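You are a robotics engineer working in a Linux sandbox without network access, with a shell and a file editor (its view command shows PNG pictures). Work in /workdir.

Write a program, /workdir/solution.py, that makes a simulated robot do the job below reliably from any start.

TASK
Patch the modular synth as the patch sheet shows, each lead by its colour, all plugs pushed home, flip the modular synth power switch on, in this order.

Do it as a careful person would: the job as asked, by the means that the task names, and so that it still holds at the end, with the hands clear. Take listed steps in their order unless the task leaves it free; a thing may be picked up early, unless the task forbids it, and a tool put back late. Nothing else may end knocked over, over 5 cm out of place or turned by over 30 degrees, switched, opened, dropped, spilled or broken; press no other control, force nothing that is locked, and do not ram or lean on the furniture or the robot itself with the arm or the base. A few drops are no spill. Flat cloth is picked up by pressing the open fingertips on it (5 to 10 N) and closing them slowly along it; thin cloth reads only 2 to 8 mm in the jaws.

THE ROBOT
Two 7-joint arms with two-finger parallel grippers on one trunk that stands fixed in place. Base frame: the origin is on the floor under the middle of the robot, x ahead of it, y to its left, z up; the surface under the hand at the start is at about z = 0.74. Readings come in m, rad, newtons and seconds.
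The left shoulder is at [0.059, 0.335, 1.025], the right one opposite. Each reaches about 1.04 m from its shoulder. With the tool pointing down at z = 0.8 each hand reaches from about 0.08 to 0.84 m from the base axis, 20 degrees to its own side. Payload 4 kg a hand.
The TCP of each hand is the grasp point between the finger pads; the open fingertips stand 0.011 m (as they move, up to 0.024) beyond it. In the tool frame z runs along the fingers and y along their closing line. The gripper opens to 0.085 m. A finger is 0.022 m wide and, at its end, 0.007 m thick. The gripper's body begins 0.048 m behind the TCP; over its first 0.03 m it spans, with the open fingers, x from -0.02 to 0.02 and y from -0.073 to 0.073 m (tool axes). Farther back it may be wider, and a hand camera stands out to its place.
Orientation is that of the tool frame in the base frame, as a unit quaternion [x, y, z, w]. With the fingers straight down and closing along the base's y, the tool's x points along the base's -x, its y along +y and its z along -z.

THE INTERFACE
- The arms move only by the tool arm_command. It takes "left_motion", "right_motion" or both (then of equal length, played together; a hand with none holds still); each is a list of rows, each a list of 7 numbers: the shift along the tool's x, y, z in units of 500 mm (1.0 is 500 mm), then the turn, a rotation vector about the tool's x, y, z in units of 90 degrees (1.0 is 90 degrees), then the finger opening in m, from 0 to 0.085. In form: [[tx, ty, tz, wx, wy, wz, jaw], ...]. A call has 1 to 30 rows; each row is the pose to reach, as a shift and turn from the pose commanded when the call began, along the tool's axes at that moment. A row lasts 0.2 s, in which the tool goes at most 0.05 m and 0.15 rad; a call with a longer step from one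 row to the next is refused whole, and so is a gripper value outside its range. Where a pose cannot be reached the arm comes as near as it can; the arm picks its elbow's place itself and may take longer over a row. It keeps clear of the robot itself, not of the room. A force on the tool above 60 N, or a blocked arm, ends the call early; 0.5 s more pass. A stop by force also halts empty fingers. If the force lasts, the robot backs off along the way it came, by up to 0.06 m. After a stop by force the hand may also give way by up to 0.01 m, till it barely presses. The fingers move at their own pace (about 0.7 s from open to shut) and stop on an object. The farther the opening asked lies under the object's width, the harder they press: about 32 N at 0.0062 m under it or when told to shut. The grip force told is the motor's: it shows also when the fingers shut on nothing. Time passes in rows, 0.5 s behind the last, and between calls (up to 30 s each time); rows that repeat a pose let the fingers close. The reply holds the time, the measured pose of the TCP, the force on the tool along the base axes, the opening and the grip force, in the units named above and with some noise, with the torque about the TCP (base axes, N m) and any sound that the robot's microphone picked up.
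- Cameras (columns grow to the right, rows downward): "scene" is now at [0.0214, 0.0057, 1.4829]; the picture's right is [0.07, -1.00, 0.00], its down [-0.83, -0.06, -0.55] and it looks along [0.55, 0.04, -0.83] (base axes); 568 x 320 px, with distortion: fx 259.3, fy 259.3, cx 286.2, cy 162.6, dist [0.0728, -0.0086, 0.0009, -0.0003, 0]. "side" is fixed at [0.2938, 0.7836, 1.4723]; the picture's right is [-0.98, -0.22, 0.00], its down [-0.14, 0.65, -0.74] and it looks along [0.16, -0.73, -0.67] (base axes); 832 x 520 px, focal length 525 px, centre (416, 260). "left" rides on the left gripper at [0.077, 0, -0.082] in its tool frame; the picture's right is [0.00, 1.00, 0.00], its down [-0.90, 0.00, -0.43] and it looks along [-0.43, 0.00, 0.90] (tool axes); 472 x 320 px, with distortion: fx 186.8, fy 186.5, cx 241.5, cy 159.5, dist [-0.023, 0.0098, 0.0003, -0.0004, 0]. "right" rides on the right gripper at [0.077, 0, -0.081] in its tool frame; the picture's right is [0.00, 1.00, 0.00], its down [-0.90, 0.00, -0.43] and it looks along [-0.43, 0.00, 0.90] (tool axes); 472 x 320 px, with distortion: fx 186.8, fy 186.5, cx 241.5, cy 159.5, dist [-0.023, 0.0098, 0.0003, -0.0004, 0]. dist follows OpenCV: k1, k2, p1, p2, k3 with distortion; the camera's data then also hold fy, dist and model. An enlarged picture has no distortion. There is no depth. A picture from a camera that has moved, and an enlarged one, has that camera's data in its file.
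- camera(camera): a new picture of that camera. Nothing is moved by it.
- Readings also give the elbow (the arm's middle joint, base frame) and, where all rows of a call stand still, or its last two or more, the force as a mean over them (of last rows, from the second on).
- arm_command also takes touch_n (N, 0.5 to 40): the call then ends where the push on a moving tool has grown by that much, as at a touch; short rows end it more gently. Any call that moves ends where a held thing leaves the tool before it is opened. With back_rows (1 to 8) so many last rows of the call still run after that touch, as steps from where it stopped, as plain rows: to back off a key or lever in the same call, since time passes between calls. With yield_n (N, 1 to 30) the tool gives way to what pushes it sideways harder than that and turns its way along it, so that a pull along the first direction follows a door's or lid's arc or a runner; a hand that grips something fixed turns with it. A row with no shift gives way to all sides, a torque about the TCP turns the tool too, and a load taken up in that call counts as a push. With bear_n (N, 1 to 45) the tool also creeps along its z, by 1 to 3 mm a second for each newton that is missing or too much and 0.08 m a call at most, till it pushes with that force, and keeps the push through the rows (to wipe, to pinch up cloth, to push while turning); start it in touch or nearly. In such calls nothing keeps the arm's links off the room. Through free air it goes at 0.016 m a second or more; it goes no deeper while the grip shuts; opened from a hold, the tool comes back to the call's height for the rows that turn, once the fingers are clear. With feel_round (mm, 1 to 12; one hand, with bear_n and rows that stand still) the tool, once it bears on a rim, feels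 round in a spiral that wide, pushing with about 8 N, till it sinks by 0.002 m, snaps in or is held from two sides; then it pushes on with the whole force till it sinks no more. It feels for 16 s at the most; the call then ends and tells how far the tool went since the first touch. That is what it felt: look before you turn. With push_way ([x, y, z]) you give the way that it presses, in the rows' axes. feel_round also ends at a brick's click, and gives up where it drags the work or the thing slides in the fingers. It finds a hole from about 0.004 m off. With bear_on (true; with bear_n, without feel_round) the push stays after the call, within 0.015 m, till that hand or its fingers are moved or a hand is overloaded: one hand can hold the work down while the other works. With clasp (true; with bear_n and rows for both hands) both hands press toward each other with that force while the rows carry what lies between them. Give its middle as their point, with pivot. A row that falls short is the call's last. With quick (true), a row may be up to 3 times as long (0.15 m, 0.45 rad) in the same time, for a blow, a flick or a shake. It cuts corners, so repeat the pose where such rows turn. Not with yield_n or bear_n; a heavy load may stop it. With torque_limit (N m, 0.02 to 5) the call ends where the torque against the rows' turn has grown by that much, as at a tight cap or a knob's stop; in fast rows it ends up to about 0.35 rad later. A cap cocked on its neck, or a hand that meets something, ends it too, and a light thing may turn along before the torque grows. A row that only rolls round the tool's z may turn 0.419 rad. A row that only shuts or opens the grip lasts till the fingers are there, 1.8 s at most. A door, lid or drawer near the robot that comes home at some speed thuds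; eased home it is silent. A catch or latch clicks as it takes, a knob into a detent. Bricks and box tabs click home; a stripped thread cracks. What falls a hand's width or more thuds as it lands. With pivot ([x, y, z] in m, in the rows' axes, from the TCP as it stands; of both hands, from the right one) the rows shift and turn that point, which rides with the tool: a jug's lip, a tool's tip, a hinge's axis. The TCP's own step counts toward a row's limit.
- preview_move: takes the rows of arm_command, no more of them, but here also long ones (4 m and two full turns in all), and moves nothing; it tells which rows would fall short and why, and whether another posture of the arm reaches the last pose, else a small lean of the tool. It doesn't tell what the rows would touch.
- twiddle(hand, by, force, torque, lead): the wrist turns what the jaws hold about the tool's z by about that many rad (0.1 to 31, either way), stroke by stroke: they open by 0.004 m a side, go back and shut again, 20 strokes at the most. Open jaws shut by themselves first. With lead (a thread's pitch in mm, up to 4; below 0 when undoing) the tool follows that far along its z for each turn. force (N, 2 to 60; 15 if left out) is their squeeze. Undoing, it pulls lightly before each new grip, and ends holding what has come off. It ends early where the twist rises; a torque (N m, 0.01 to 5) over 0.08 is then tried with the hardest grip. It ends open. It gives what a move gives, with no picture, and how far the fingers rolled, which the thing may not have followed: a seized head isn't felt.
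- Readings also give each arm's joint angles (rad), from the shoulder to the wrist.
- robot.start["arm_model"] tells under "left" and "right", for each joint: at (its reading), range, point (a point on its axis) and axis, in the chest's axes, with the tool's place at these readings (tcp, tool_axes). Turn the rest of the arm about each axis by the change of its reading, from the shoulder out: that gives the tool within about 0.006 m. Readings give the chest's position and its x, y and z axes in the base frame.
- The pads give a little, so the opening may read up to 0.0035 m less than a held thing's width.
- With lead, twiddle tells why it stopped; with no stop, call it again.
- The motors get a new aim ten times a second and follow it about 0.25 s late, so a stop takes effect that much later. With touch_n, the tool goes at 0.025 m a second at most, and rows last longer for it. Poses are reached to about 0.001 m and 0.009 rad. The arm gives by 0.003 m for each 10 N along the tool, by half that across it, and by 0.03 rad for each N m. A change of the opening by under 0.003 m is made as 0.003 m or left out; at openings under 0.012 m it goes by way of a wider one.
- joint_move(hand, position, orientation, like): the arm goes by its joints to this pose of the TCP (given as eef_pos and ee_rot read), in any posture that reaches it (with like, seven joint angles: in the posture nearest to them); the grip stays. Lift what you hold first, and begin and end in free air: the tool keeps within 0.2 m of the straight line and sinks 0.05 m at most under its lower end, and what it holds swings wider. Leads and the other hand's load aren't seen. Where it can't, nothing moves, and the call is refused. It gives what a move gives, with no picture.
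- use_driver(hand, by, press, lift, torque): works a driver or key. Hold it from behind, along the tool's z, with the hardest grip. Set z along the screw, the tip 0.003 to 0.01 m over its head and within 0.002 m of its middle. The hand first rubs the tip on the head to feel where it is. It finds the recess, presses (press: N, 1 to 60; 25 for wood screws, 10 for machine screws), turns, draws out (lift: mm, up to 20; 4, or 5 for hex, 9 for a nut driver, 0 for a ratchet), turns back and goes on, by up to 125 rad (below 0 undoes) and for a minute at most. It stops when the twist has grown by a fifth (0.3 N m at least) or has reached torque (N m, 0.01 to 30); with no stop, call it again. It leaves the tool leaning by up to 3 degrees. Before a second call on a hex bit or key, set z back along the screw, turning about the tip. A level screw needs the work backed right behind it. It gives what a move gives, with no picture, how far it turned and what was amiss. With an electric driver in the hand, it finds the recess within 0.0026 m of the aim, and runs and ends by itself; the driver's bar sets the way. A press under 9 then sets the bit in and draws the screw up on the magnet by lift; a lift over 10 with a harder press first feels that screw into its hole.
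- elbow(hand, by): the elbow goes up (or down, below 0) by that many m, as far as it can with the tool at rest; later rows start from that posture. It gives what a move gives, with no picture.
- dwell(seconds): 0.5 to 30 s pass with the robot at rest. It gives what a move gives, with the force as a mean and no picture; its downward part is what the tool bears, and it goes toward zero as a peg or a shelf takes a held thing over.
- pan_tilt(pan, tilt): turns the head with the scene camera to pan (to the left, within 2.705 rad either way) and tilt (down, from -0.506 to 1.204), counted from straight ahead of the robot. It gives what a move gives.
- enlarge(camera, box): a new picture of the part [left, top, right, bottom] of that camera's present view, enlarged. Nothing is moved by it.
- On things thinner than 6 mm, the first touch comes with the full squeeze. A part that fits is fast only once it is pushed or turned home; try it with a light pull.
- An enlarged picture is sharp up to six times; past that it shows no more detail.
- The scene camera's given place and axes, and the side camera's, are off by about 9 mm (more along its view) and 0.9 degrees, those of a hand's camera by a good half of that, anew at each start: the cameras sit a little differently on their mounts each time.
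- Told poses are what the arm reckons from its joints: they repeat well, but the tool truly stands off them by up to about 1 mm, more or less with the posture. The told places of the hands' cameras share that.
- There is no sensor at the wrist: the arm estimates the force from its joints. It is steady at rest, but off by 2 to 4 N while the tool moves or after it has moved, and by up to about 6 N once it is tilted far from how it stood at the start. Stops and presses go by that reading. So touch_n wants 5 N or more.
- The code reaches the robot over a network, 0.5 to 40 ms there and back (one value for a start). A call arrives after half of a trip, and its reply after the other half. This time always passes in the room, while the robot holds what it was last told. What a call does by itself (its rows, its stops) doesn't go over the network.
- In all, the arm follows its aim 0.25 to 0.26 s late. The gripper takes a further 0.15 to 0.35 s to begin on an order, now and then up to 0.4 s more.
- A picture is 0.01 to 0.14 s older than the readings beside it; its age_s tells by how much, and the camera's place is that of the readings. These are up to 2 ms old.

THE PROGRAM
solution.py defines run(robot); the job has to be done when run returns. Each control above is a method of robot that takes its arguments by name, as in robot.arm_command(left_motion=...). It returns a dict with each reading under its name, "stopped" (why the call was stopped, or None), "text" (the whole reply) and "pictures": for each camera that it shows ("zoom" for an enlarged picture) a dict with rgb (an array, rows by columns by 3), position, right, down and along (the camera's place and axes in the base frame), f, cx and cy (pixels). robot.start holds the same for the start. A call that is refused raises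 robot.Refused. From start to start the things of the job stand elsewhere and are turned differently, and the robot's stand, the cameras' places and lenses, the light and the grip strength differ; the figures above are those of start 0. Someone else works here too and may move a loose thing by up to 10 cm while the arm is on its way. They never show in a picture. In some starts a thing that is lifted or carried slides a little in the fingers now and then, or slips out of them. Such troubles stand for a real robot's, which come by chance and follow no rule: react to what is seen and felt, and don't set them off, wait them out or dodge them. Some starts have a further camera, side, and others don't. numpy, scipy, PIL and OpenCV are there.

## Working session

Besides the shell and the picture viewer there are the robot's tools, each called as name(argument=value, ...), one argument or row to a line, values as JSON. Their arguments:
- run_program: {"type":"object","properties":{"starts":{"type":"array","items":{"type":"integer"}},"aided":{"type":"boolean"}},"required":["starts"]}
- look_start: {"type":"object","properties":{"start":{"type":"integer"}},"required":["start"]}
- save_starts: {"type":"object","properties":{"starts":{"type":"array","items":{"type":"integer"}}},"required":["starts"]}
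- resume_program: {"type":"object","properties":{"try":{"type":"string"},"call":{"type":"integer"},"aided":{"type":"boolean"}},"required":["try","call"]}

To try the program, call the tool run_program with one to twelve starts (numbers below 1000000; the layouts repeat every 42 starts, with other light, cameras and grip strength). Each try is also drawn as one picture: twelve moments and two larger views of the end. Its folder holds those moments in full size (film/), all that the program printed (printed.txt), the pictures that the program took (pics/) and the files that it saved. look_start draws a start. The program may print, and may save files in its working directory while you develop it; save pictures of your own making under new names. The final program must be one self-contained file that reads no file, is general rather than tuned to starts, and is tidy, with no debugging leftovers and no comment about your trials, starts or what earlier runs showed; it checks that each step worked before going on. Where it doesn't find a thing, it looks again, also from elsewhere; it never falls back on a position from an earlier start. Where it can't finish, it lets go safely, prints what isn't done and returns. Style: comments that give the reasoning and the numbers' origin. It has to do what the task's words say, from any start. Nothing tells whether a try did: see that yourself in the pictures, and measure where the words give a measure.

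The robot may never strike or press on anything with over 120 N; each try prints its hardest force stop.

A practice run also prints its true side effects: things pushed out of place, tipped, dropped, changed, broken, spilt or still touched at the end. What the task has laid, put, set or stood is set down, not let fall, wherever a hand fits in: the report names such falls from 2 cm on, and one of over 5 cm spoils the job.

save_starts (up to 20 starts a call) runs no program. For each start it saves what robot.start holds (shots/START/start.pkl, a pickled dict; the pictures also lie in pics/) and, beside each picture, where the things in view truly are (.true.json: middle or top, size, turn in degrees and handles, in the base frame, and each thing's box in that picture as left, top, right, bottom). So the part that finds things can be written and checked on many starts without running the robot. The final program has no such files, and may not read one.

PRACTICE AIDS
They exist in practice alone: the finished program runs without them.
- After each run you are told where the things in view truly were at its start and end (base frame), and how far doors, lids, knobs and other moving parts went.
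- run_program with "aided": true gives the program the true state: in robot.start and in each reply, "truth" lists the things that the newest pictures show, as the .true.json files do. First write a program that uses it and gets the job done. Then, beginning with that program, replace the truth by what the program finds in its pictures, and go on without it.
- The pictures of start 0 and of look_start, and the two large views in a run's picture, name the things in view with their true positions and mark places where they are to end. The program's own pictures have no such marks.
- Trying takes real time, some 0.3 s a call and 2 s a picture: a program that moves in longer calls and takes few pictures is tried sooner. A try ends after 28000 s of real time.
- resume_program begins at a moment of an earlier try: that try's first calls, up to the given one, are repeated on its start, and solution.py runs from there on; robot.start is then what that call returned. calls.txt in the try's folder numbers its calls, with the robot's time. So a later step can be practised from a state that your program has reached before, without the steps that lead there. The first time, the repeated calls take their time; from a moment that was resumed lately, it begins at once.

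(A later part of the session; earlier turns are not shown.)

run_program(
  starts=[535599,555363,566254,272420,117593,816068,179893,231682,661582,927793,778085,907905],
)

```text
start 535599: the program ran to its end; ended at 1068 s after 852 calls; force stops 0; side effects: none; picture: runs/069_start535599/film.png
truly, at the start (base frame, m): yellow patch lead middle [0.374, 0.339, 0.743]; yellow plug middle [0.374, 0.513, 0.746], turned -5.0 degrees; yellow plug middle [0.374, 0.165, 0.746], turned -5.0 degrees; blue patch lead middle [0.406, -0.177, 0.743]; blue plug middle [0.389, -0.004, 0.746], turned 8.0 degrees; blue plug middle [0.403, -0.351, 0.746], turned -6.0 degrees; green patch lead middle [0.432, 0.334, 0.743]; green plug middle [0.435, 0.508, 0.746], turned -6.0 degrees; green plug middle [0.428, 0.16, 0.746], turned -5.0 degrees; red patch lead middle [0.426, -0.094, 0.743]; red plug middle [0.414, 0.08, 0.746], turned 0.0 degrees; red plug middle [0.431, -0.268, 0.746], turned -6.0 degrees; purple patch lead middle [0.769, 0.269, 0.743]; purple plug middle [0.779, 0.441, 0.746], turned -154.0 degrees; purple plug middle [0.751, 0.096, 0.746], turned -8.0 degrees; orange patch lead middle [0.646, -0.146, 0.743]
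truly, at the end (base frame, m): yellow patch lead middle [0.518, 0.216, 0.906]; yellow plug middle [0.5, 0.195, 0.81], turned 98.0 degrees; yellow plug middle [0.501, 0.253, 0.811], turned 118.0 degrees; blue patch lead middle [0.597, 0.175, 0.876]; blue plug middle [0.534, 0.194, 0.811], turned -97.0 degrees; blue plug middle [0.567, 0.135, 0.81], turned 175.0 degrees; green patch lead middle [0.606, 0.126, 0.88]; green plug middle [0.569, 0.193, 0.81], turned -56.0 degrees; green plug middle [0.566, 0.077, 0.81], turned -86.0 degrees; red patch lead middle [0.534, 0.084, 0.897]; red plug middle [0.497, 0.138, 0.812], turned -87.0 degrees; red plug middle [0.529, 0.02, 0.81], turned -39.0 degrees; purple patch lead middle [0.585, 0.059, 0.888]; purple plug middle [0.564, 0.019, 0.811], turned 174.0 degrees; purple plug middle [0.53, 0.078, 0.81], turned 150.0 degrees; orange patch lead middle [0.533, 0.033, 0.899]
98 s: patching green
200 s: patching blue
317 s: patching purple
461 s: patching red
607 s: patching pink
757 s: patching orange
896 s: patching yellow
1068 s: all leads are patched and the power is on

start 555363: the program ran to its end; ended at 1069 s after 850 calls; force stops 0; side effects: none; picture: runs/069_start555363/film.png
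truly, at the start (base frame, m): yellow patch lead middle [0.35, 0.277, 0.743]; yellow plug middle [0.351, 0.451, 0.746], turned -5.0 degrees; yellow plug middle [0.35, 0.103, 0.746], turned -5.0 degrees; blue patch lead middle [0.342, -0.135, 0.743]; blue plug middle [0.341, 0.039, 0.746], turned -4.0 degrees; blue plug middle [0.342, -0.309, 0.746], turned -4.0 degrees; green patch lead middle [0.383, 0.287, 0.743]; green plug middle [0.382, 0.461, 0.746], turned -4.0 degrees; green plug middle [0.382, 0.113, 0.746], turned -4.0 degrees; red patch lead middle [0.378, -0.211, 0.743]; red plug middle [0.383, -0.037, 0.746], turned -6.0 degrees; red plug middle [0.374, -0.385, 0.746], turned -5.0 degrees; purple patch lead middle [0.619, 0.305, 0.743]; purple plug middle [0.611, 0.479, 0.746], turned -1.0 degrees; purple plug middle [0.627, 0.131, 0.746], turned -2.0 degrees; orange patch lead middle [0.671, -0.125, 0.743]
truly, at the end (base frame, m): yellow patch lead middle [0.459, 0.181, 0.901]; yellow plug middle [0.442, 0.232, 0.811], turned -60.0 degrees; yellow plug middle [0.442, 0.174, 0.81], turned -154.0 degrees; blue patch lead middle [0.506, 0.178, 0.893]; blue plug middle [0.477, 0.174, 0.811], turned 67.0 degrees; blue plug middle [0.512, 0.116, 0.811], turned 169.0 degrees; green patch lead middle [0.54, 0.108, 0.896]; green plug middle [0.512, 0.174, 0.812], turned -56.0 degrees; green plug middle [0.512, 0.058, 0.811], turned -82.0 degrees; red patch lead middle [0.47, 0.071, 0.903]; red plug middle [0.442, 0.116, 0.812], turned -103.0 degrees; red plug middle [0.477, 0.0, 0.811], turned -117.0 degrees; purple patch lead middle [0.516, 0.027, 0.904]; purple plug middle [0.477, 0.058, 0.811], turned -29.0 degrees; purple plug middle [0.512, 0.0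, 0.81], turned -74.0 degrees; orange patch lead middle [0.477, 0.012, 0.901]
88 s: patching green
192 s: patching blue
282 s: the right arm was stopped (stopped (left hand): the held thing left the tool; the commanded pose is now the measured one)
413 s: patching purple
529 s: patching red
649 s: patching pink
764 s: patching orange
892 s: patching yellow
1069 s: all leads are patched and the power is on

start 566254: the program ran to its end; ended at 1024 s after 818 calls; force stops 0; side effects: none; picture: runs/069_start566254/film.png
truly, at the start (base frame, m): yellow patch lead middle [0.292, 0.223, 0.743]; yellow plug middle [0.281, 0.397, 0.746], turned -1.0 degrees; yellow plug middle [0.303, 0.05, 0.746], turned -1.0 degrees; blue patch lead middle [0.294, -0.199, 0.743]; blue plug middle [0.29, -0.025, 0.746], turned -3.0 degrees; blue plug middle [0.298, -0.373, 0.746], turned -3.0 degrees; green patch lead middle [0.333, 0.237, 0.743]; green plug middle [0.332, 0.411, 0.746], turned -4.0 degrees; green plug middle [0.332, 0.063, 0.746], turned -4.0 degrees; red patch lead middle [0.369, -0.241, 0.743]; red plug middle [0.328, -0.072, 0.746], turned 10.0 degrees; red plug middle [0.41, -0.41, 0.746], turned 10.0 degrees; purple patch lead middle [0.583, 0.202, 0.743]; purple plug middle [0.57, 0.375, 0.746], turned 1.0 degrees; purple plug middle [0.598, 0.028, 0.746], turned 0.0 degrees; orange patch lead middle [0.631, -0.149, 0.743]
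truly, at the end (base frame, m): yellow patch lead middle [0.423, 0.124, 0.904]; yellow plug middle [0.41, 0.172, 0.81], turned -63.0 degrees; yellow plug middle [0.407, 0.114, 0.811], turned -155.0 degrees; blue patch lead middle [0.504, 0.089, 0.877]; blue plug middle [0.443, 0.113, 0.811], turned -114.0 degrees; blue plug middle [0.475, 0.053, 0.81], turned 173.0 degrees; green patch lead middle [0.513, 0.043, 0.881]; green plug middle [0.478, 0.111, 0.81], turned -58.0 degrees; green plug middle [0.472, -0.005, 0.811], turned -88.0 degrees; red patch lead middle [0.436, 0.013, 0.9]; red plug middle [0.405, 0.056, 0.812], turned -80.0 degrees; red plug middle [0.434, -0.061, 0.81], turned -122.0 degrees; purple patch lead middle [0.481, -0.03, 0.9]; purple plug middle [0.437, -0.003, 0.811], turned -17.0 degrees; purple plug middle [0.469, -0.063, 0.81], turned -74.0 degrees; orange patch lead middle [0.427, -0.054, 0.904]
80 s: patching green
186 s: patching blue
306 s: patching purple
430 s: patching red
549 s: patching pink
661 s: patching orange
823 s: patching yellow
1024 s: all leads are patched and the power is on

start 272420: the program ran to its end; ended at 1291 s after 976 calls; force stops 0; side effects: none; picture: runs/069_start272420/film.png
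truly, at the start (base frame, m): yellow patch lead middle [0.335, 0.235, 0.743]; yellow plug middle [0.344, 0.409, 0.746], turned -8.0 degrees; yellow plug middle [0.326, 0.062, 0.746], turned -8.0 degrees; blue patch lead middle [0.331, -0.187, 0.743]; blue plug middle [0.329, -0.013, 0.746], turned -4.0 degrees; blue plug middle [0.333, -0.361, 0.746], turned -3.0 degrees; green patch lead middle [0.378, 0.212, 0.743]; green plug middle [0.391, 0.386, 0.746], turned -9.0 degrees; green plug middle [0.363, 0.039, 0.746], turned -8.0 degrees; red patch lead middle [0.389, -0.222, 0.743]; red plug middle [0.381, -0.048, 0.746], turned -1.0 degrees; red plug middle [0.398, -0.396, 0.746], turned -1.0 degrees; purple patch lead middle [0.631, 0.24, 0.743]; purple plug middle [0.626, 0.414, 0.746], turned -1.0 degrees; purple plug middle [0.639, 0.066, 0.746], turned -2.0 degrees; orange patch lead middle [0.686, -0.225, 0.743]
truly, at the end (base frame, m): yellow patch lead middle [0.472, 0.051, 0.907]; yellow plug middle [0.458, 0.029, 0.81], turned 92.0 degrees; yellow plug middle [0.461, 0.087, 0.811], turned 117.0 degrees; blue patch lead middle [0.529, 0.037, 0.881]; blue plug middle [0.493, 0.027, 0.81], turned 67.0 degrees; blue plug middle [0.525, -0.033, 0.811], turned 152.0 degrees; green patch lead middle [0.555, -0.042, 0.893]; green plug middle [0.528, 0.025, 0.81], turned -59.0 degrees; green plug middle [0.521, -0.091, 0.811], turned -89.0 degrees; red patch lead middle [0.494, -0.083, 0.895]; red plug middle [0.454, -0.028, 0.811], turned -54.0 degrees; red plug middle [0.483, -0.146, 0.81], turned -66.0 degrees; purple patch lead middle [0.521, -0.124, 0.904]; purple plug middle [0.486, -0.088, 0.81], turned -33.0 degrees; purple plug middle [0.518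, -0.149, 0.81], turned -74.0 degrees; orange patch lead middle [0.485, -0.135, 0.901]
220 s: patching green
331 s: patching blue
444 s: the right arm was stopped (stopped (left hand): the held thing left the tool; the commanded pose is now the measured one)
578 s: patching purple
699 s: patching red
852 s: patching pink
975 s: patching orange
1099 s: patching yellow
1291 s: all leads are patched and the power is on

start 117593: the program ran to its end; ended at 1027 s after 836 calls; force stops 0; side effects: none; picture: runs/069_start117593/film.png
truly, at the start (base frame, m): yellow patch lead middle [0.284, 0.281, 0.743]; yellow plug middle [0.291, 0.455, 0.746], turned -7.0 degrees; yellow plug middle [0.276, 0.108, 0.746], turned -7.0 degrees; blue patch lead middle [0.28, -0.193, 0.743]; blue plug middle [0.274, -0.019, 0.746], turned -2.0 degrees; blue plug middle [0.286, -0.367, 0.746], turned -2.0 degrees; green patch lead middle [0.324, 0.293, 0.743]; green plug middle [0.325, 0.467, 0.746], turned -5.0 degrees; green plug middle [0.323, 0.119, 0.746], turned -4.0 degrees; red patch lead middle [0.33, -0.135, 0.743]; red plug middle [0.325, 0.039, 0.746], turned -3.0 degrees; red plug middle [0.334, -0.309, 0.746], turned -2.0 degrees; purple patch lead middle [0.722, 0.251, 0.743]; purple plug middle [0.745, 0.424, 0.746], turned -11.0 degrees; purple plug middle [0.701, 0.078, 0.746], turned -11.0 degrees; orange patch lead middle [0.595, -0.166, 0.743]
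truly, at the end (base frame, m): yellow patch lead middle [0.404, 0.224, 0.908]; yellow plug middle [0.392, 0.253, 0.811], turned -126.0 degrees; yellow plug middle [0.392, 0.194, 0.81], turned -124.0 degrees; blue patch lead middle [0.489, 0.176, 0.876]; blue plug middle [0.427, 0.194, 0.81], turned -110.0 degrees; blue plug middle [0.461, 0.136, 0.81], turned 178.0 degrees; green patch lead middle [0.501, 0.128, 0.88]; green plug middle [0.462, 0.194, 0.811], turned -55.0 degrees; green plug middle [0.461, 0.078, 0.81], turned -90.0 degrees; red patch lead middle [0.436, 0.098, 0.89]; red plug middle [0.391, 0.137, 0.81], turned -100.0 degrees; red plug middle [0.425, 0.02, 0.811], turned -118.0 degrees; purple patch lead middle [0.478, 0.058, 0.886]; purple plug middle [0.46, 0.02, 0.811], turned 121.0 degrees; purple plug middle [0.426, 0.078, 0.81], turned 40.0 degrees; orange patch lead middle [0.416, 0.029, 0.903]
77 s: patching green
184 s: patching blue
306 s: patching purple
459 s: patching red
596 s: patching pink
719 s: patching orange
842 s: patching yellow
1027 s: all leads are patched and the power is on

start 816068: the program ran to its end; ended at 1327 s after 1052 calls; force stops 0; side effects: none; picture: runs/069_start816068/film.png
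truly, at the start (base frame, m): yellow patch lead middle [0.335, 0.236, 0.743]; yellow plug middle [0.344, 0.409, 0.746], turned -8.0 degrees; yellow plug middle [0.326, 0.062, 0.746], turned -8.0 degrees; blue patch lead middle [0.331, -0.187, 0.743]; blue plug middle [0.329, -0.013, 0.746], turned -4.0 degrees; blue plug middle [0.333, -0.361, 0.746], turned -3.0 degrees; green patch lead middle [0.377, 0.213, 0.743]; green plug middle [0.391, 0.386, 0.746], turned -9.0 degrees; green plug middle [0.363, 0.039, 0.746], turned -8.0 degrees; red patch lead middle [0.389, -0.222, 0.743]; red plug middle [0.381, -0.048, 0.746], turned -1.0 degrees; red plug middle [0.398, -0.396, 0.746], turned -1.0 degrees; purple patch lead middle [0.631, 0.24, 0.743]; purple plug middle [0.625, 0.414, 0.746], turned -1.0 degrees; purple plug middle [0.639, 0.066, 0.746], turned -2.0 degrees; orange patch lead middle [0.687, -0.224, 0.743]
truly, at the end (base frame, m): yellow patch lead middle [0.459, 0.069, 0.906]; yellow plug middle [0.458, 0.029, 0.811], turned 93.0 degrees; yellow plug middle [0.461, 0.088, 0.81], turned 93.0 degrees; blue patch lead middle [0.533, 0.03, 0.886]; blue plug middle [0.493, 0.028, 0.81], turned 25.0 degrees; blue plug middle [0.525, -0.033, 0.81], turned 151.0 degrees; green patch lead middle [0.556, -0.042, 0.891]; green plug middle [0.528, 0.026, 0.811], turned -58.0 degrees; green plug middle [0.521, -0.091, 0.81], turned -87.0 degrees; red patch lead middle [0.486, -0.085, 0.899]; red plug middle [0.455, -0.028, 0.811], turned -104.0 degrees; red plug middle [0.483, -0.146, 0.81], turned -42.0 degrees; purple patch lead middle [0.522, -0.123, 0.903]; purple plug middle [0.486, -0.088, 0.81], turned -32.0 degrees; purple plug middle [0.518,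 -0.148, 0.81], turned -72.0 degrees; orange patch lead middle [0.483, -0.136, 0.901]
216 s: patching green
324 s: patching blue
426 s: the right arm was stopped (stopped (left hand): the held thing left the tool; the commanded pose is now the measured one)
550 s: patching purple
672 s: patching red
820 s: patching pink
947 s: patching orange
1067 s: patching yellow
1171 s: the pin does not find the jack
1327 s: all leads are patched and the power is on

start 179893: the program ran to its end; ended at 978 s after 787 calls; force stops 0; side effects: none; picture: runs/069_start179893/film.png
truly, at the start (base frame, m): yellow patch lead middle [0.345, 0.203, 0.743]; yellow plug middle [0.336, 0.377, 0.746], turned -2.0 degrees; yellow plug middle [0.353, 0.029, 0.746], turned -2.0 degrees; blue patch lead middle [0.386, -0.282, 0.743]; blue plug middle [0.345, -0.113, 0.746], turned 9.0 degrees; blue plug middle [0.425, -0.452, 0.746], turned 10.0 degrees; green patch lead middle [0.377, 0.153, 0.743]; green plug middle [0.371, 0.328, 0.746], turned -3.0 degrees; green plug middle [0.381, -0.02, 0.746], turned -2.0 degrees; red patch lead middle [0.392, -0.275, 0.744]; red plug middle [0.403, -0.102, 0.746], turned -4.0 degrees; red plug middle [0.375, -0.448, 0.746], turned -11.0 degrees; purple patch lead middle [0.652, 0.157, 0.743]; purple plug middle [0.653, 0.33, 0.746], turned -4.0 degrees; purple plug middle [0.652, -0.018, 0.746], turned -4.0 degrees; orange patch lead middle [0.584, -0.309, 0.743]
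truly, at the end (base frame, m): yellow patch lead middle [0.472, 0.128, 0.903]; yellow plug middle [0.456, 0.177, 0.812], turned -58.0 degrees; yellow plug middle [0.457, 0.119, 0.811], turned -150.0 degrees; blue patch lead middle [0.554, 0.105, 0.877]; blue plug middle [0.492, 0.12, 0.81], turned -98.0 degrees; blue plug middle [0.528, 0.062, 0.811], turned 179.0 degrees; green patch lead middle [0.566, 0.054, 0.881]; green plug middle [0.527, 0.12, 0.81], turned -54.0 degrees; green plug middle [0.529, 0.004, 0.812], turned -84.0 degrees; red patch lead middle [0.496, 0.022, 0.897]; red plug middle [0.458, 0.061, 0.81], turned -58.0 degrees; red plug middle [0.495, -0.054, 0.81], turned -119.0 degrees; purple patch lead middle [0.529, -0.029, 0.905]; purple plug middle [0.493, 0.004, 0.81], turned -29.0 degrees; purple plug middle [0.53, -0.054, 0.811], turned -73.0 degrees; orange patch lead middle [0.496, -0.048, 0.902]
79 s: patching green
185 s: patching blue
313 s: patching purple
428 s: patching red
554 s: patching pink
671 s: patching orange
792 s: patching yellow
978 s: all leads are patched and the power is on

start 231682: the program ran to its end; ended at 7288 s after 6283 calls; force stops 1, the hardest at 85 N; side effects: ms orange a on the floor; ms orange b on the floor; ms filter was changed; picture: runs/069_start231682/film.png
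truly, at the start (base frame, m): yellow patch lead middle [0.292, 0.223, 0.743]; yellow plug middle [0.281, 0.397, 0.746], turned -1.0 degrees; yellow plug middle [0.303, 0.05, 0.746], turned -1.0 degrees; blue patch lead middle [0.294, -0.199, 0.743]; blue plug middle [0.29, -0.025, 0.746], turned -3.0 degrees; blue plug middle [0.298, -0.373, 0.746], turned -3.0 degrees; green patch lead middle [0.333, 0.237, 0.743]; green plug middle [0.332, 0.411, 0.746], turned -4.0 degrees; green plug middle [0.332, 0.063, 0.746], turned -4.0 degrees; red patch lead middle [0.369, -0.241, 0.743]; red plug middle [0.328, -0.072, 0.746], turned 10.0 degrees; red plug middle [0.41, -0.41, 0.746], turned 10.0 degrees; purple patch lead middle [0.583, 0.202, 0.743]; purple plug middle [0.57, 0.375, 0.746], turned 1.0 degrees; purple plug middle [0.598, 0.028, 0.746], turned 0.0 degrees; orange patch lead middle [0.631, -0.149, 0.743]
truly, at the end (base frame, m): yellow patch lead middle [0.373, -0.261, 0.77]; yellow plug middle [0.305, -0.248, 0.746], turned 172.0 degrees; yellow plug middle [0.35, -0.198, 0.762], turned 167.0 degrees; blue patch lead middle [0.506, 0.097, 0.87]; blue plug middle [0.443, 0.112, 0.81], turned -83.0 degrees; blue plug middle [0.475, 0.053, 0.811], turned 173.0 degrees; green patch lead middle [0.519, 0.046, 0.872]; green plug middle [0.478, 0.111, 0.811], turned -59.0 degrees; green plug middle [0.473, -0.005, 0.811], turned -91.0 degrees; red patch lead middle [0.257, 0.198, 0.751]; red plug middle [0.354, 0.21, 0.747], turned 66.0 degrees; red plug middle [0.272, 0.26, 0.746], turned 89.0 degrees; purple patch lead middle [0.333, -0.041, 0.767]; purple plug middle [0.347, 0.048, 0.746], turned -96.0 degrees; purple plug middle [0.411, -0.071,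 0.81], turned 142.0 degrees; orange patch lead middle [0.214, -0.138, 0.038]
to be seen
4976 s: the lead is not to be seen
4994 s: the lead is not to be seen
4997 s: patching yellow
5110 s: the pin does not find the jack
5151 s: the pin does not find the jack
5253 s: the dangling plug is not to be seen at rest
5306 s: the dangling plug cannot be reached
5315 s: the dangling plug cannot be reached
5324 s: the dangling plug cannot be reached
5333 s: the dangling plug cannot be reached
5344 s: the dangling plug cannot be reached
5355 s: the dangling plug cannot be reached
5392 s: patching purple
5407 s: joint_move was refused (it found no way there; nothing moved)
5665 s: the pin does not find the jack
5699 s: the pin does not find the jack
5746 s: the pin does not find the jack
5833 s: the pin does not find the jack
5856 s: the hand is hindered over the jack
5939 s: the fingers missed the plug
5989 s: the synth is not where it was
6037 s: the plug does not go home
6046 s: patching red
6127 s: the synth is not where it was
6167 s: the pin does not find the jack
6330 s: the pin does not find the jack
6351 s: the hand is hindered over the jack
6371 s: the hand is hindered over the jack
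6371 s: the hands cannot trade heights
6371 s: the hands cannot trade heights
6371 s: the hands cannot trade heights
6371 s: the hands cannot trade heights
6417 s: patching pink
6424 s: no hand can get at the lead
6454 s: the plug is not where it was
6508 s: the dangling plug cannot be reached
6519 s: the dangling plug cannot be reached
6622 s: the pin does not find the jack
6677 s: the synth is not where it was
6696 s: the synth is not where it was
6784 s: the synth is not where it was
6829 s: the pin does not find the jack
6861 s: patching orange
6882 s: the lead is not to be seen
6906 s: the lead is not to be seen
6929 s: the lead is not to be seen
6952 s: the lead is not to be seen
6972 s: the lead is not to be seen
6996 s: the lead is not to be seen
7017 s: the lead is not to be seen
7036 s: the lead is not to be seen
7056 s: the lead is not to be seen
7059 s: patching yellow
7103 s: the dangling plug cannot be reached
7141 s: the fingers missed the plug
7169 s: the fingers missed the plug
7181 s: the dangling plug is not to be seen
7209 s: the fingers missed the plug
7221 s: the dangling plug cannot be reached
7231 s: the dangling plug cannot be reached
7239 s: the dangling plug cannot be reached
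7250 s: the dangling plug cannot be reached
7288 s: not done: the power is not seen to be on; leads still to be patched: purple, red, pink, orange, yellow

start 661582: the program ran to its end; ended at 1031 s after 806 calls; force stops 0; side effects: none; picture: runs/069_start661582/film.png
truly, at the start (base frame, m): yellow patch lead middle [0.331, 0.295, 0.743]; yellow plug middle [0.323, 0.469, 0.746], turned -1.0 degrees; yellow plug middle [0.326, 0.122, 0.746], turned -9.0 degrees; blue patch lead middle [0.345, -0.18, 0.743]; blue plug middle [0.348, -0.006, 0.746], turned -5.0 degrees; blue plug middle [0.342, -0.354, 0.746], turned -5.0 degrees; green patch lead middle [0.355, 0.229, 0.743]; green plug middle [0.354, 0.403, 0.746], turned -4.0 degrees; green plug middle [0.356, 0.055, 0.746], turned -3.0 degrees; red patch lead middle [0.382, -0.157, 0.743]; red plug middle [0.382, 0.017, 0.746], turned -4.0 degrees; red plug middle [0.382, -0.331, 0.746], turned -3.0 degrees; purple patch lead middle [0.581, 0.308, 0.743]; purple plug middle [0.526, 0.473, 0.746], turned 15.0 degrees; purple plug middle [0.636, 0.143, 0.746], turned 14.0 degrees; orange patch lead middle [0.661, -0.14, 0.743]
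truly, at the end (base frame, m): yellow patch lead middle [0.457, 0.171, 0.907]; yellow plug middle [0.441, 0.146, 0.812], turned 112.0 degrees; yellow plug middle [0.44, 0.204, 0.81], turned 115.0 degrees; blue patch lead middle [0.532, 0.124, 0.889]; blue plug middle [0.476, 0.146, 0.811], turned -108.0 degrees; blue plug middle [0.511, 0.088, 0.811], turned -166.0 degrees; green patch lead middle [0.544, 0.082, 0.89]; green plug middle [0.511, 0.147, 0.81], turned -56.0 degrees; green plug middle [0.512, 0.031, 0.811], turned -83.0 degrees; red patch lead middle [0.474, 0.045, 0.901]; red plug middle [0.441, 0.088, 0.81], turned -85.0 degrees; red plug middle [0.477, -0.028, 0.811], turned -119.0 degrees; purple patch lead middle [0.521, 0.007, 0.9]; purple plug middle [0.477, 0.03, 0.81], turned -13.0 degrees; purple plug middle [0.512, -0.027, 0.81], turned -68.0 degrees; orange patch lead middle [0.478, -0.018, 0.901]
126 s: patching green
235 s: patching blue
351 s: patching purple
473 s: patching red
594 s: patching pink
708 s: patching orange
831 s: patching yellow
1031 s: all leads are patched and the power is on

start 927793: the program ran to its end; ended at 1875 s after 1575 calls; force stops 0; side effects: none; picture: runs/069_start927793/film.png
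truly, at the start (base frame, m): yellow patch lead middle [0.234, 0.184, 0.743]; yellow plug middle [0.242, 0.358, 0.746], turned -7.0 degrees; yellow plug middle [0.225, 0.011, 0.746], turned -7.0 degrees; blue patch lead middle [0.243, -0.266, 0.743]; blue plug middle [0.243, -0.092, 0.746], turned -4.0 degrees; blue plug middle [0.243, -0.44, 0.746], turned -4.0 degrees; green patch lead middle [0.284, 0.164, 0.743]; green plug middle [0.281, 0.338, 0.746], turned -3.0 degrees; green plug middle [0.286, -0.01, 0.746], turned -3.0 degrees; red patch lead middle [0.28, -0.261, 0.743]; red plug middle [0.274, -0.087, 0.746], turned -2.0 degrees; red plug middle [0.286, -0.434, 0.746], turned -1.0 degrees; purple patch lead middle [0.589, 0.111, 0.743]; purple plug middle [0.596, 0.285, 0.746], turned -6.0 degrees; purple plug middle [0.583, -0.063, 0.746], turned -6.0 degrees; orange patch lead middle [0.607, -0.196, 0.743]
truly, at the end (base frame, m): yellow patch lead middle [0.298, 0.171, 0.904]; yellow plug middle [0.296, 0.179, 0.811], turned -142.0 degrees; yellow plug middle [0.302, 0.121, 0.812], turned -130.0 degrees; blue patch lead middle [0.4, 0.105, 0.842]; blue plug middle [0.337, 0.125, 0.81], turned -151.0 degrees; blue plug middle [0.377, 0.071, 0.811], turned -139.0 degrees; green patch lead middle [0.41, 0.059, 0.871]; green plug middle [0.372, 0.129, 0.81], turned -54.0 degrees; green plug middle [0.383, 0.013, 0.812], turned -89.0 degrees; red patch lead middle [0.292, 0.009, 0.85]; red plug middle [0.308, 0.063, 0.811], turned -160.0 degrees; red plug middle [0.354, -0.048, 0.811], turned 173.0 degrees; purple patch lead middle [0.386, 0.022, 0.886]; purple plug middle [0.348, 0.01, 0.811], turned 12.0 degrees; purple plug middle [0.389, -0.045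, 0.812], turned -75.0 degrees; orange patch lead middle [0.293, -0.056, 0.845]
77 s: patching green
196 s: patching blue
341 s: the pin does not find the jack
389 s: patching purple
503 s: patching red
503 s: the left hand has no clear way
514 s: joint_move was refused (it found no way there; nothing moved)
649 s: the hands cannot trade heights
649 s: the hands cannot trade heights
649 s: the hands cannot trade heights
649 s: the hands cannot trade heights
649 s: the hands cannot trade heights
649 s: the hands cannot trade heights
649 s: the hands cannot trade heights
699 s: patching pink
811 s: patching orange
926 s: patching yellow
1054 s: patching red
1179 s: the pin does not find the jack
1216 s: the pin does not find the jack
1264 s: the plug slipped from the left hand
1366 s: the pin does not find the jack
1400 s: the synth is not where it was
1414 s: the synth is not where it was
1429 s: the synth is not where it was
1442 s: the synth is not where it was
1456 s: the synth is not where it was
1498 s: patching green
1534 s: patching red
1662 s: patching yellow
1748 s: the pin does not find the jack
1772 s: the pin does not find the jack
1875 s: all leads are patched and the power is on

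start 778085: the program ran to its end; ended at 1139 s after 945 calls; force stops 0; side effects: none; picture: runs/069_start778085/film.png
truly, at the start (base frame, m): yellow patch lead middle [0.284, 0.281, 0.743]; yellow plug middle [0.291, 0.455, 0.746], turned -7.0 degrees; yellow plug middle [0.277, 0.108, 0.746], turned -7.0 degrees; blue patch lead middle [0.28, -0.193, 0.743]; blue plug middle [0.274, -0.019, 0.746], turned -2.0 degrees; blue plug middle [0.286, -0.367, 0.746], turned -2.0 degrees; green patch lead middle [0.325, 0.293, 0.743]; green plug middle [0.326, 0.467, 0.746], turned -5.0 degrees; green plug middle [0.323, 0.119, 0.746], turned -4.0 degrees; red patch lead middle [0.33, -0.135, 0.743]; red plug middle [0.325, 0.039, 0.746], turned -3.0 degrees; red plug middle [0.334, -0.309, 0.746], turned -2.0 degrees; purple patch lead middle [0.722, 0.251, 0.743]; purple plug middle [0.745, 0.423, 0.746], turned -11.0 degrees; purple plug middle [0.701, 0.078, 0.746], turned -11.0 degrees; orange patch lead middle [0.595, -0.167, 0.743]
truly, at the end (base frame, m): yellow patch lead middle [0.413, 0.233, 0.904]; yellow plug middle [0.392, 0.252, 0.811], turned -120.0 degrees; yellow plug middle [0.392, 0.194, 0.81], turned -111.0 degrees; blue patch lead middle [0.489, 0.172, 0.878]; blue plug middle [0.427, 0.194, 0.811], turned -107.0 degrees; blue plug middle [0.461, 0.135, 0.81], turned 175.0 degrees; green patch lead middle [0.5, 0.129, 0.881]; green plug middle [0.462, 0.194, 0.81], turned -54.0 degrees; green plug middle [0.461, 0.077, 0.811], turned -88.0 degrees; red patch lead middle [0.435, 0.098, 0.892]; red plug middle [0.391, 0.136, 0.811], turned -94.0 degrees; red plug middle [0.425, 0.02, 0.811], turned -120.0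 degrees; purple patch lead middle [0.477, 0.059, 0.887]; purple plug middle [0.46, 0.019, 0.81], turned 121.0 degrees; purple plug middle [0.426, 0.078, 0.811], turned 45.0 degrees; orange patch lead middle [0.378, 0.021, 0.893]
75 s: patching green
178 s: patching blue
301 s: patching purple
452 s: patching red
566 s: patching pink
697 s: patching orange
853 s: patching yellow
964 s: the pin does not find the jack
1002 s: the pin does not find the jack
1138 s: all leads are patched and the power is on

start 907905: the program ran to its end; ended at 974 s after 795 calls; force stops 0; side effects: none; picture: runs/069_start907905/film.png
truly, at the start (base frame, m): yellow patch lead middle [0.28, 0.311, 0.743]; yellow plug middle [0.276, 0.486, 0.746], turned -3.0 degrees; yellow plug middle [0.283, 0.138, 0.746], turned -3.0 degrees; blue patch lead middle [0.351, -0.212, 0.744]; blue plug middle [0.257, -0.068, 0.746], turned -64.0 degrees; blue plug middle [0.393, -0.377, 0.746], turned 3.0 degrees; green patch lead middle [0.342, 0.337, 0.743]; green plug middle [0.354, 0.511, 0.746], turned -8.0 degrees; green plug middle [0.33, 0.164, 0.746], turned -7.0 degrees; red patch lead middle [0.332, -0.067, 0.743]; red plug middle [0.318, 0.104, 0.746], turned 4.0 degrees; red plug middle [0.325, -0.24, 0.746], turned 0.0 degrees; purple patch lead middle [0.567, 0.309, 0.743]; purple plug middle [0.545, 0.481, 0.746], turned 4.0 degrees; purple plug middle [0.591, 0.136, 0.746], turned 3.0 degrees; orange patch lead middle [0.642, -0.124, 0.743]
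truly, at the end (base frame, m): yellow patch lead middle [0.404, 0.218, 0.908]; yellow plug middle [0.39, 0.243, 0.811], turned -120.0 degrees; yellow plug middle [0.393, 0.185, 0.81], turned -118.0 degrees; blue patch lead middle [0.485, 0.164, 0.875]; blue plug middle [0.466, 0.131, 0.812], turned -3.0 degrees; blue plug middle [0.428, 0.187, 0.81], turned -20.0 degrees; green patch lead middle [0.505, 0.13, 0.884]; green plug middle [0.463, 0.189, 0.811], turned -49.0 degrees; green plug middle [0.469, 0.073, 0.81], turned -82.0 degrees; red patch lead middle [0.444, 0.091, 0.891]; red plug middle [0.396, 0.127, 0.812], turned -98.0 degrees; red plug middle [0.438, 0.013, 0.811], turned -116.0 degrees; purple patch lead middle [0.46, 0.02, 0.902]; purple plug middle [0.434, 0.071, 0.81], turned -58.0 degrees; purple plug middle [0.473, 0.015, 0.81], turned -66.0 degrees; orange patch lead middle [0.426, 0.02, 0.904]
78 s: patching green
182 s: patching blue
306 s: patching purple
422 s: patching red
549 s: patching pink
671 s: patching orange
795 s: patching yellow
974 s: all leads are patched and the power is on
```

```bash
cd /workdir
cat ends.py; head -60 runs/069_start231682/printed.txt | cut -c1-160; ls runs/069_start535599/pics | tail -24
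```

```text
import sys,glob,os,cv2,numpy as np
# ends.py RUNNO [k] : montage of the k-th last zoom picture of each try
run=sys.argv[1]; k=int(sys.argv[2]) if len(sys.argv)>2 else 3
ims=[]
for d in sorted(glob.glob(f'runs/{run}_start*')):
    f=sorted(glob.glob(d+'/pics/*_zoom.png'),key=lambda p:int(os.path.basename(p).split('_')[0]))[-k]
    im=cv2.imread(f); im=cv2.resize(im,(560,int(560*im.shape[0]/im.shape[1])),interpolation=cv2.INTER_AREA)
    c=np.zeros((400,560,3),np.uint8); c[:min(400,im.shape[0])]=im[:400]
    cv2.putText(c,d.split('start')[1],(4,18),0,.6,(0,255,255),2); ims.append(c)
while len(ims)%3: ims.append(ims[0]*0)
cv2.imwrite('v/a.png',np.vstack([np.hstack(ims[i:i+3]) for i in range(0,len(ims),3)]))
77 s: patching green
160 s: the pin does not find the jack
190 s: the pin does not find the jack
217 s: the pin does not find the jack
352 s: the pin does not find the jack
453 s: patching blue
522 s: the synth is not where it was
530 s: the synth is not where it was
539 s: the synth is not where it was
603 s: patching purple
677 s: the synth is not where it was
778 s: the pin does not find the jack
808 s: the pin does not find the jack
832 s: the pin does not find the jack
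908 s: the pin does not find the jack
962 s: the right arm was stopped (stopped (left hand): the held thing left the tool; the commanded pose is now the measured one)
1040 s: the pin does not find the jack
1076 s: the pin does not find the jack
1108 s: the pin does not find the jack
1139 s: patching red
1245 s: the pin does not find the jack
1282 s: the pin does not find the jack
1282 s: the hands cannot trade heights
1282 s: the hands cannot trade heights
1282 s: the hands cannot trade heights
1282 s: the hands cannot trade heights
1282 s: the hands cannot trade heights
1282 s: the hands cannot trade heights
1282 s: the hands cannot trade heights
1337 s: patching pink
1586 s: the pin does not find the jack
1831 s: the dangling plug cannot be reached
1840 s: the dangling plug cannot be reached
1849 s: the dangling plug cannot be reached
1858 s: the dangling plug cannot be reached
1867 s: the dangling plug cannot be reached
1931 s: the pin does not find the jack
2020 s: the pin does not find the jack
2060 s: the pin does not find the jack
2080 s: patching orange
2178 s: the pin does not find the jack
2215 s: the pin does not find the jack
2293 s: the pin does not find the jack
2371 s: the pin does not find the jack
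2388 s: the synth is not where it was
2399 s: the synth is not where it was
2437 s: the pin does not find the jack
2677 s: the pin does not find the jack
2692 s: the right arm was stopped (stopped (left hand): the held thing left the tool; the commanded pose is now the measured one)
2717 s: patching yellow
2858 s: the synth is not where it was
2872 s: the synth is not where it was
2887 s: the synth is not where it was
2956 s: the synth is not where it was
2984 s: the pin does not find the jack
3103 s: the dangling plug is not to be seen at rest
3152 s: the dangling plug is not to be seen at rest
3219 s: the pin does not find the jack
3271 s: the synth is not where it was
3292 s: the right arm was stopped (stopped (right hand): the force on the tool passed its limit at 85 N (the readings are from after the stop); the commanded po
864_zoom.json
864_zoom.png
865_zoom.json
865_zoom.png
885_zoom.json
885_zoom.png
886_zoom.json
886_zoom.png
887_zoom.json
887_zoom.png
888_zoom.json
888_zoom.png
889_zoom.json
889_zoom.png
890_zoom.json
890_zoom.png
891_zoom.json
891_zoom.png
904_zoom.json
904_zoom.png
905_zoom.json
905_zoom.png
906_zoom.json
906_zoom.png
```

```bash
cd /workdir && cmp solution.py runs/069_start535599/solution.py && echo "solution.py is the file that ran in 069"
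grep -h calibrated runs/059_start223/log.txt | cut -c1-80
python3 - <<'E'
import numpy as np,re,glob,os,cv2
# synth's end place in 927793 from the true plug places, against this layout's start place
t=[l for l in open('runs/059_start223/log.txt') if 'calibrated' in l][0].split('calibrated')[1]
x,y,z,yaw=[float(v) for v in re.findall(r'-?\d+\.\d*',t)[:4]]
R=(0.012,-0.023,-0.058)
end={(0,2):(.296,.179),(1,2):(.302,.121),(1,1):(.337,.125),(2,0):(.377,.071),(1,0):(.372,.129),(3,0):(.383,.013),(2,2):(.308,.063),(4,1):(.354,-.048),(3,1):(.348,.010),(4,0):(.389,-.045)}
A=np.array([R[r]-1j*(c-2)*.058 for c,r in end]); B=np.array([a+1j*b for a,b in end.values()])
rot=np.vdot(A-A.mean(),B-B.mean()); rot/=abs(rot); o=B.mean()-rot*A.mean(); mid=-0.051j
print('927793 synth middle moved',round(abs(o+rot*mid-(x+1j*y+np.exp(1j*yaw)*mid)),3),'m, turned',round(np.degrees(np.angle(rot)-yaw),1),'deg; fit residual',abs(o+rot*A-B).max().round(4))
for name,k in(('a',6),('b',3)):
    ims=[]
    for s in (535599,555363,566254,272420,117593,816068,179893,231682,661582,927793,778085,907905):
        f=sorted(glob.glob(f'runs/069_start{s}/pics/*_zoom.png'),key=lambda p:int(os.path.basename(p).split('_')[0]))[-k]
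        W=560 if name=='a' else 280
        im=cv2.resize(cv2.imread(f),(W,W*5//8),interpolation=cv2.INTER_AREA); cv2.putText(im,str(s),(4,18),0,.6,(0,255,255),2); ims.append(im)
    n=1680//W; cv2.imwrite(f'v/{name}.png',np.vstack([np.hstack(ims[i:i+n]) for i in range(0,12,n)]))
E
```

```text
solution.py is the file that ran in 069
[74s c37 f0] calibrated [0.4042 0.0547 0.8013] -0.0106 0.8394 1.0 {'left': array
927793 synth middle moved 0.036 m, turned 6.3 deg; fit residual 0.0008
```

View /workdir/v/a.png

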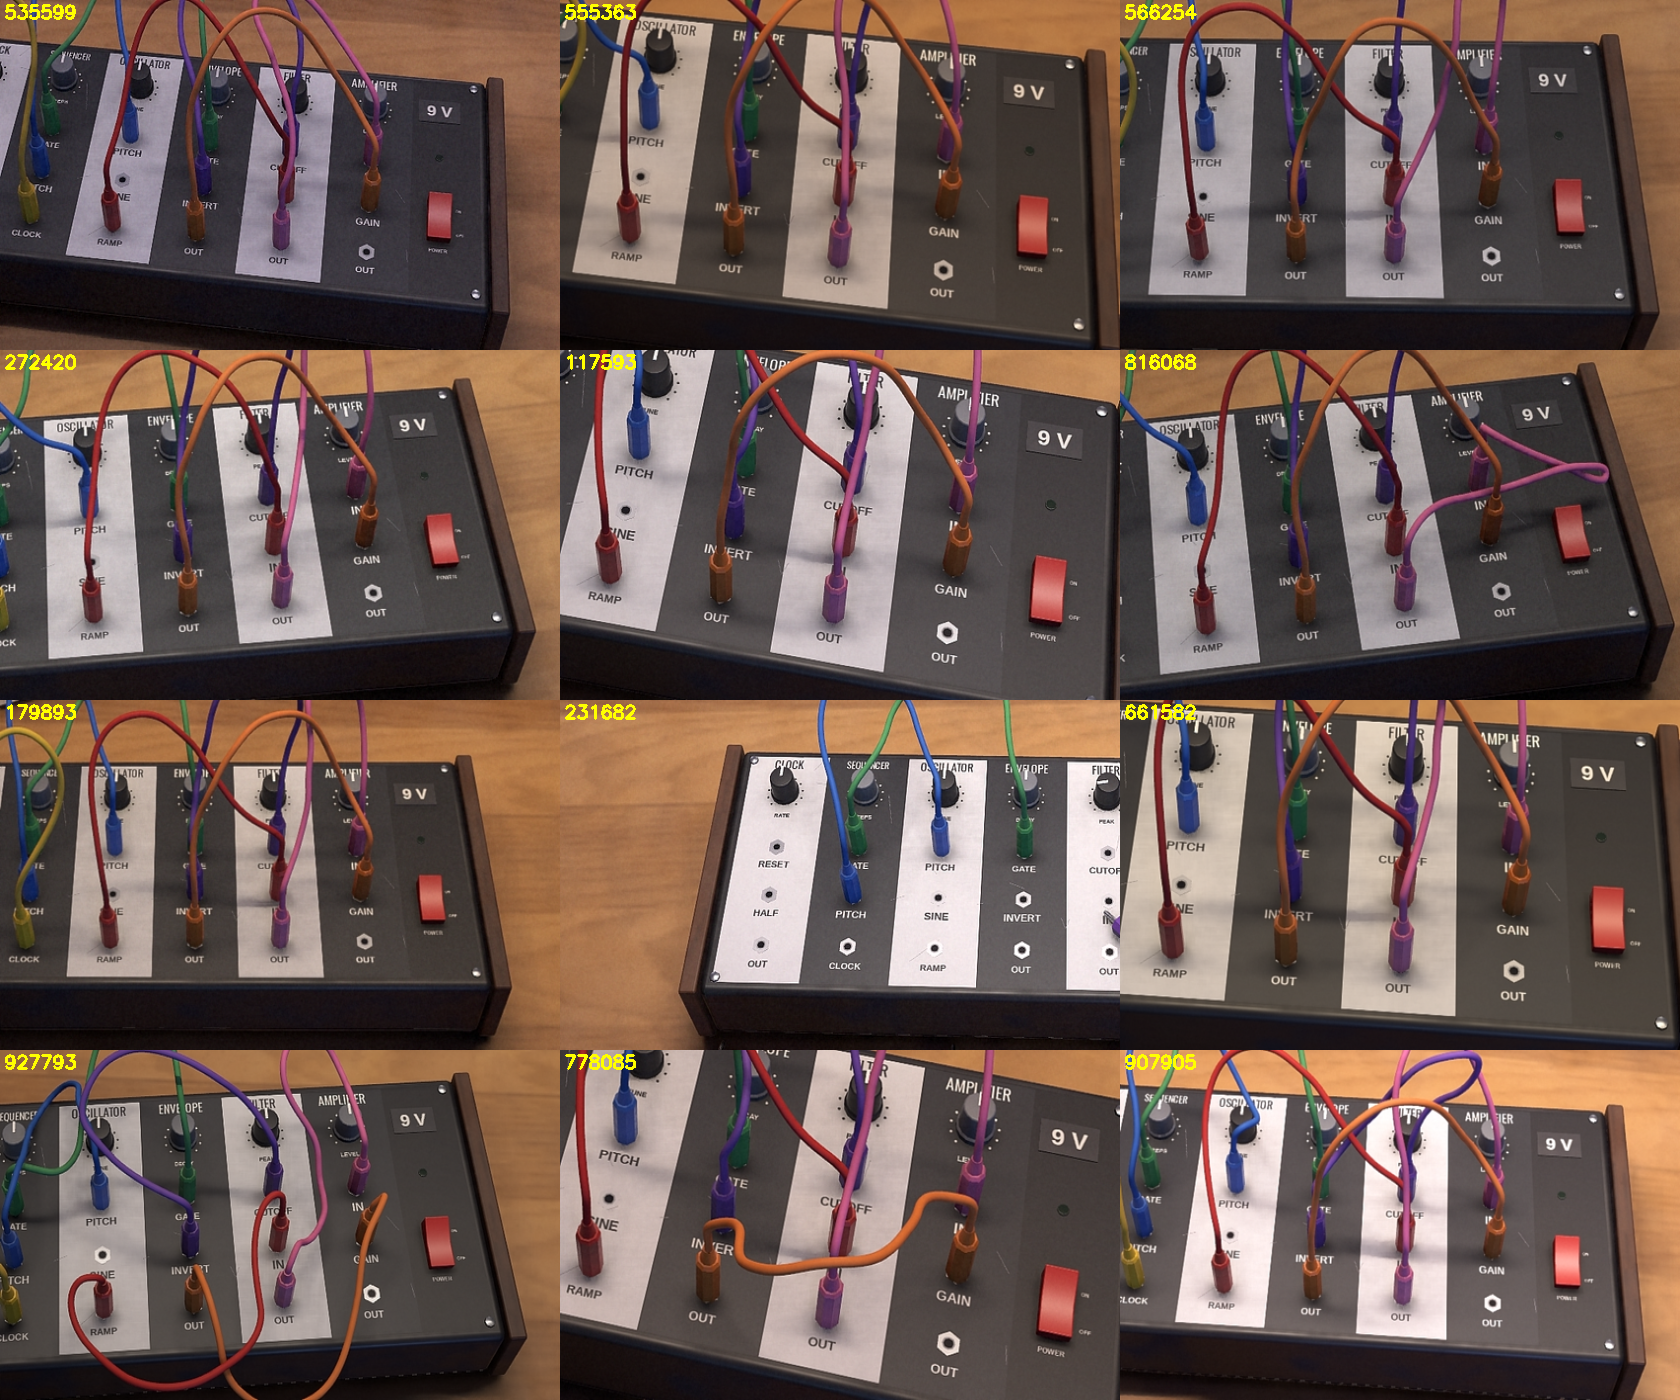

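View /workdir/v/b.png

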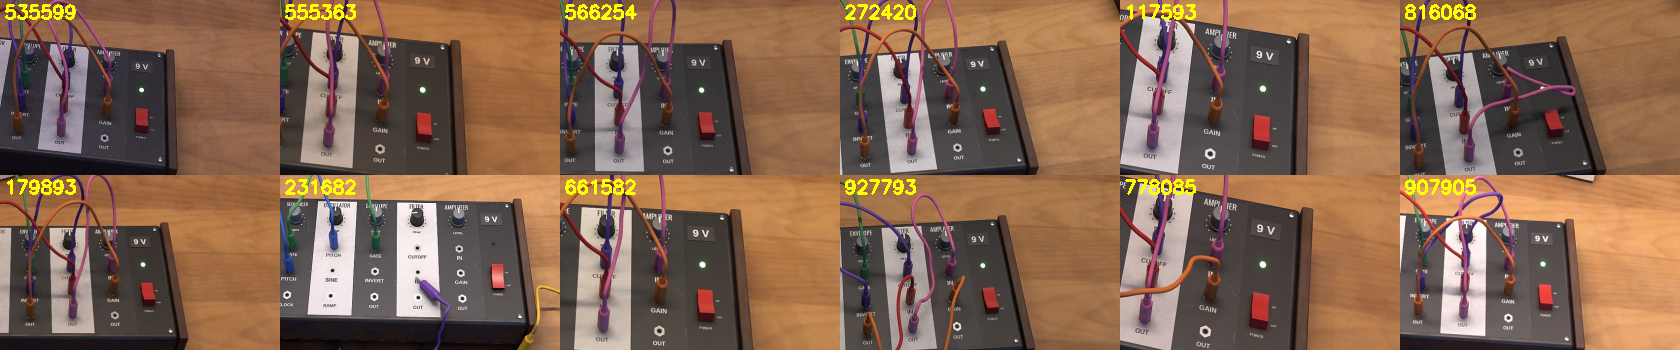

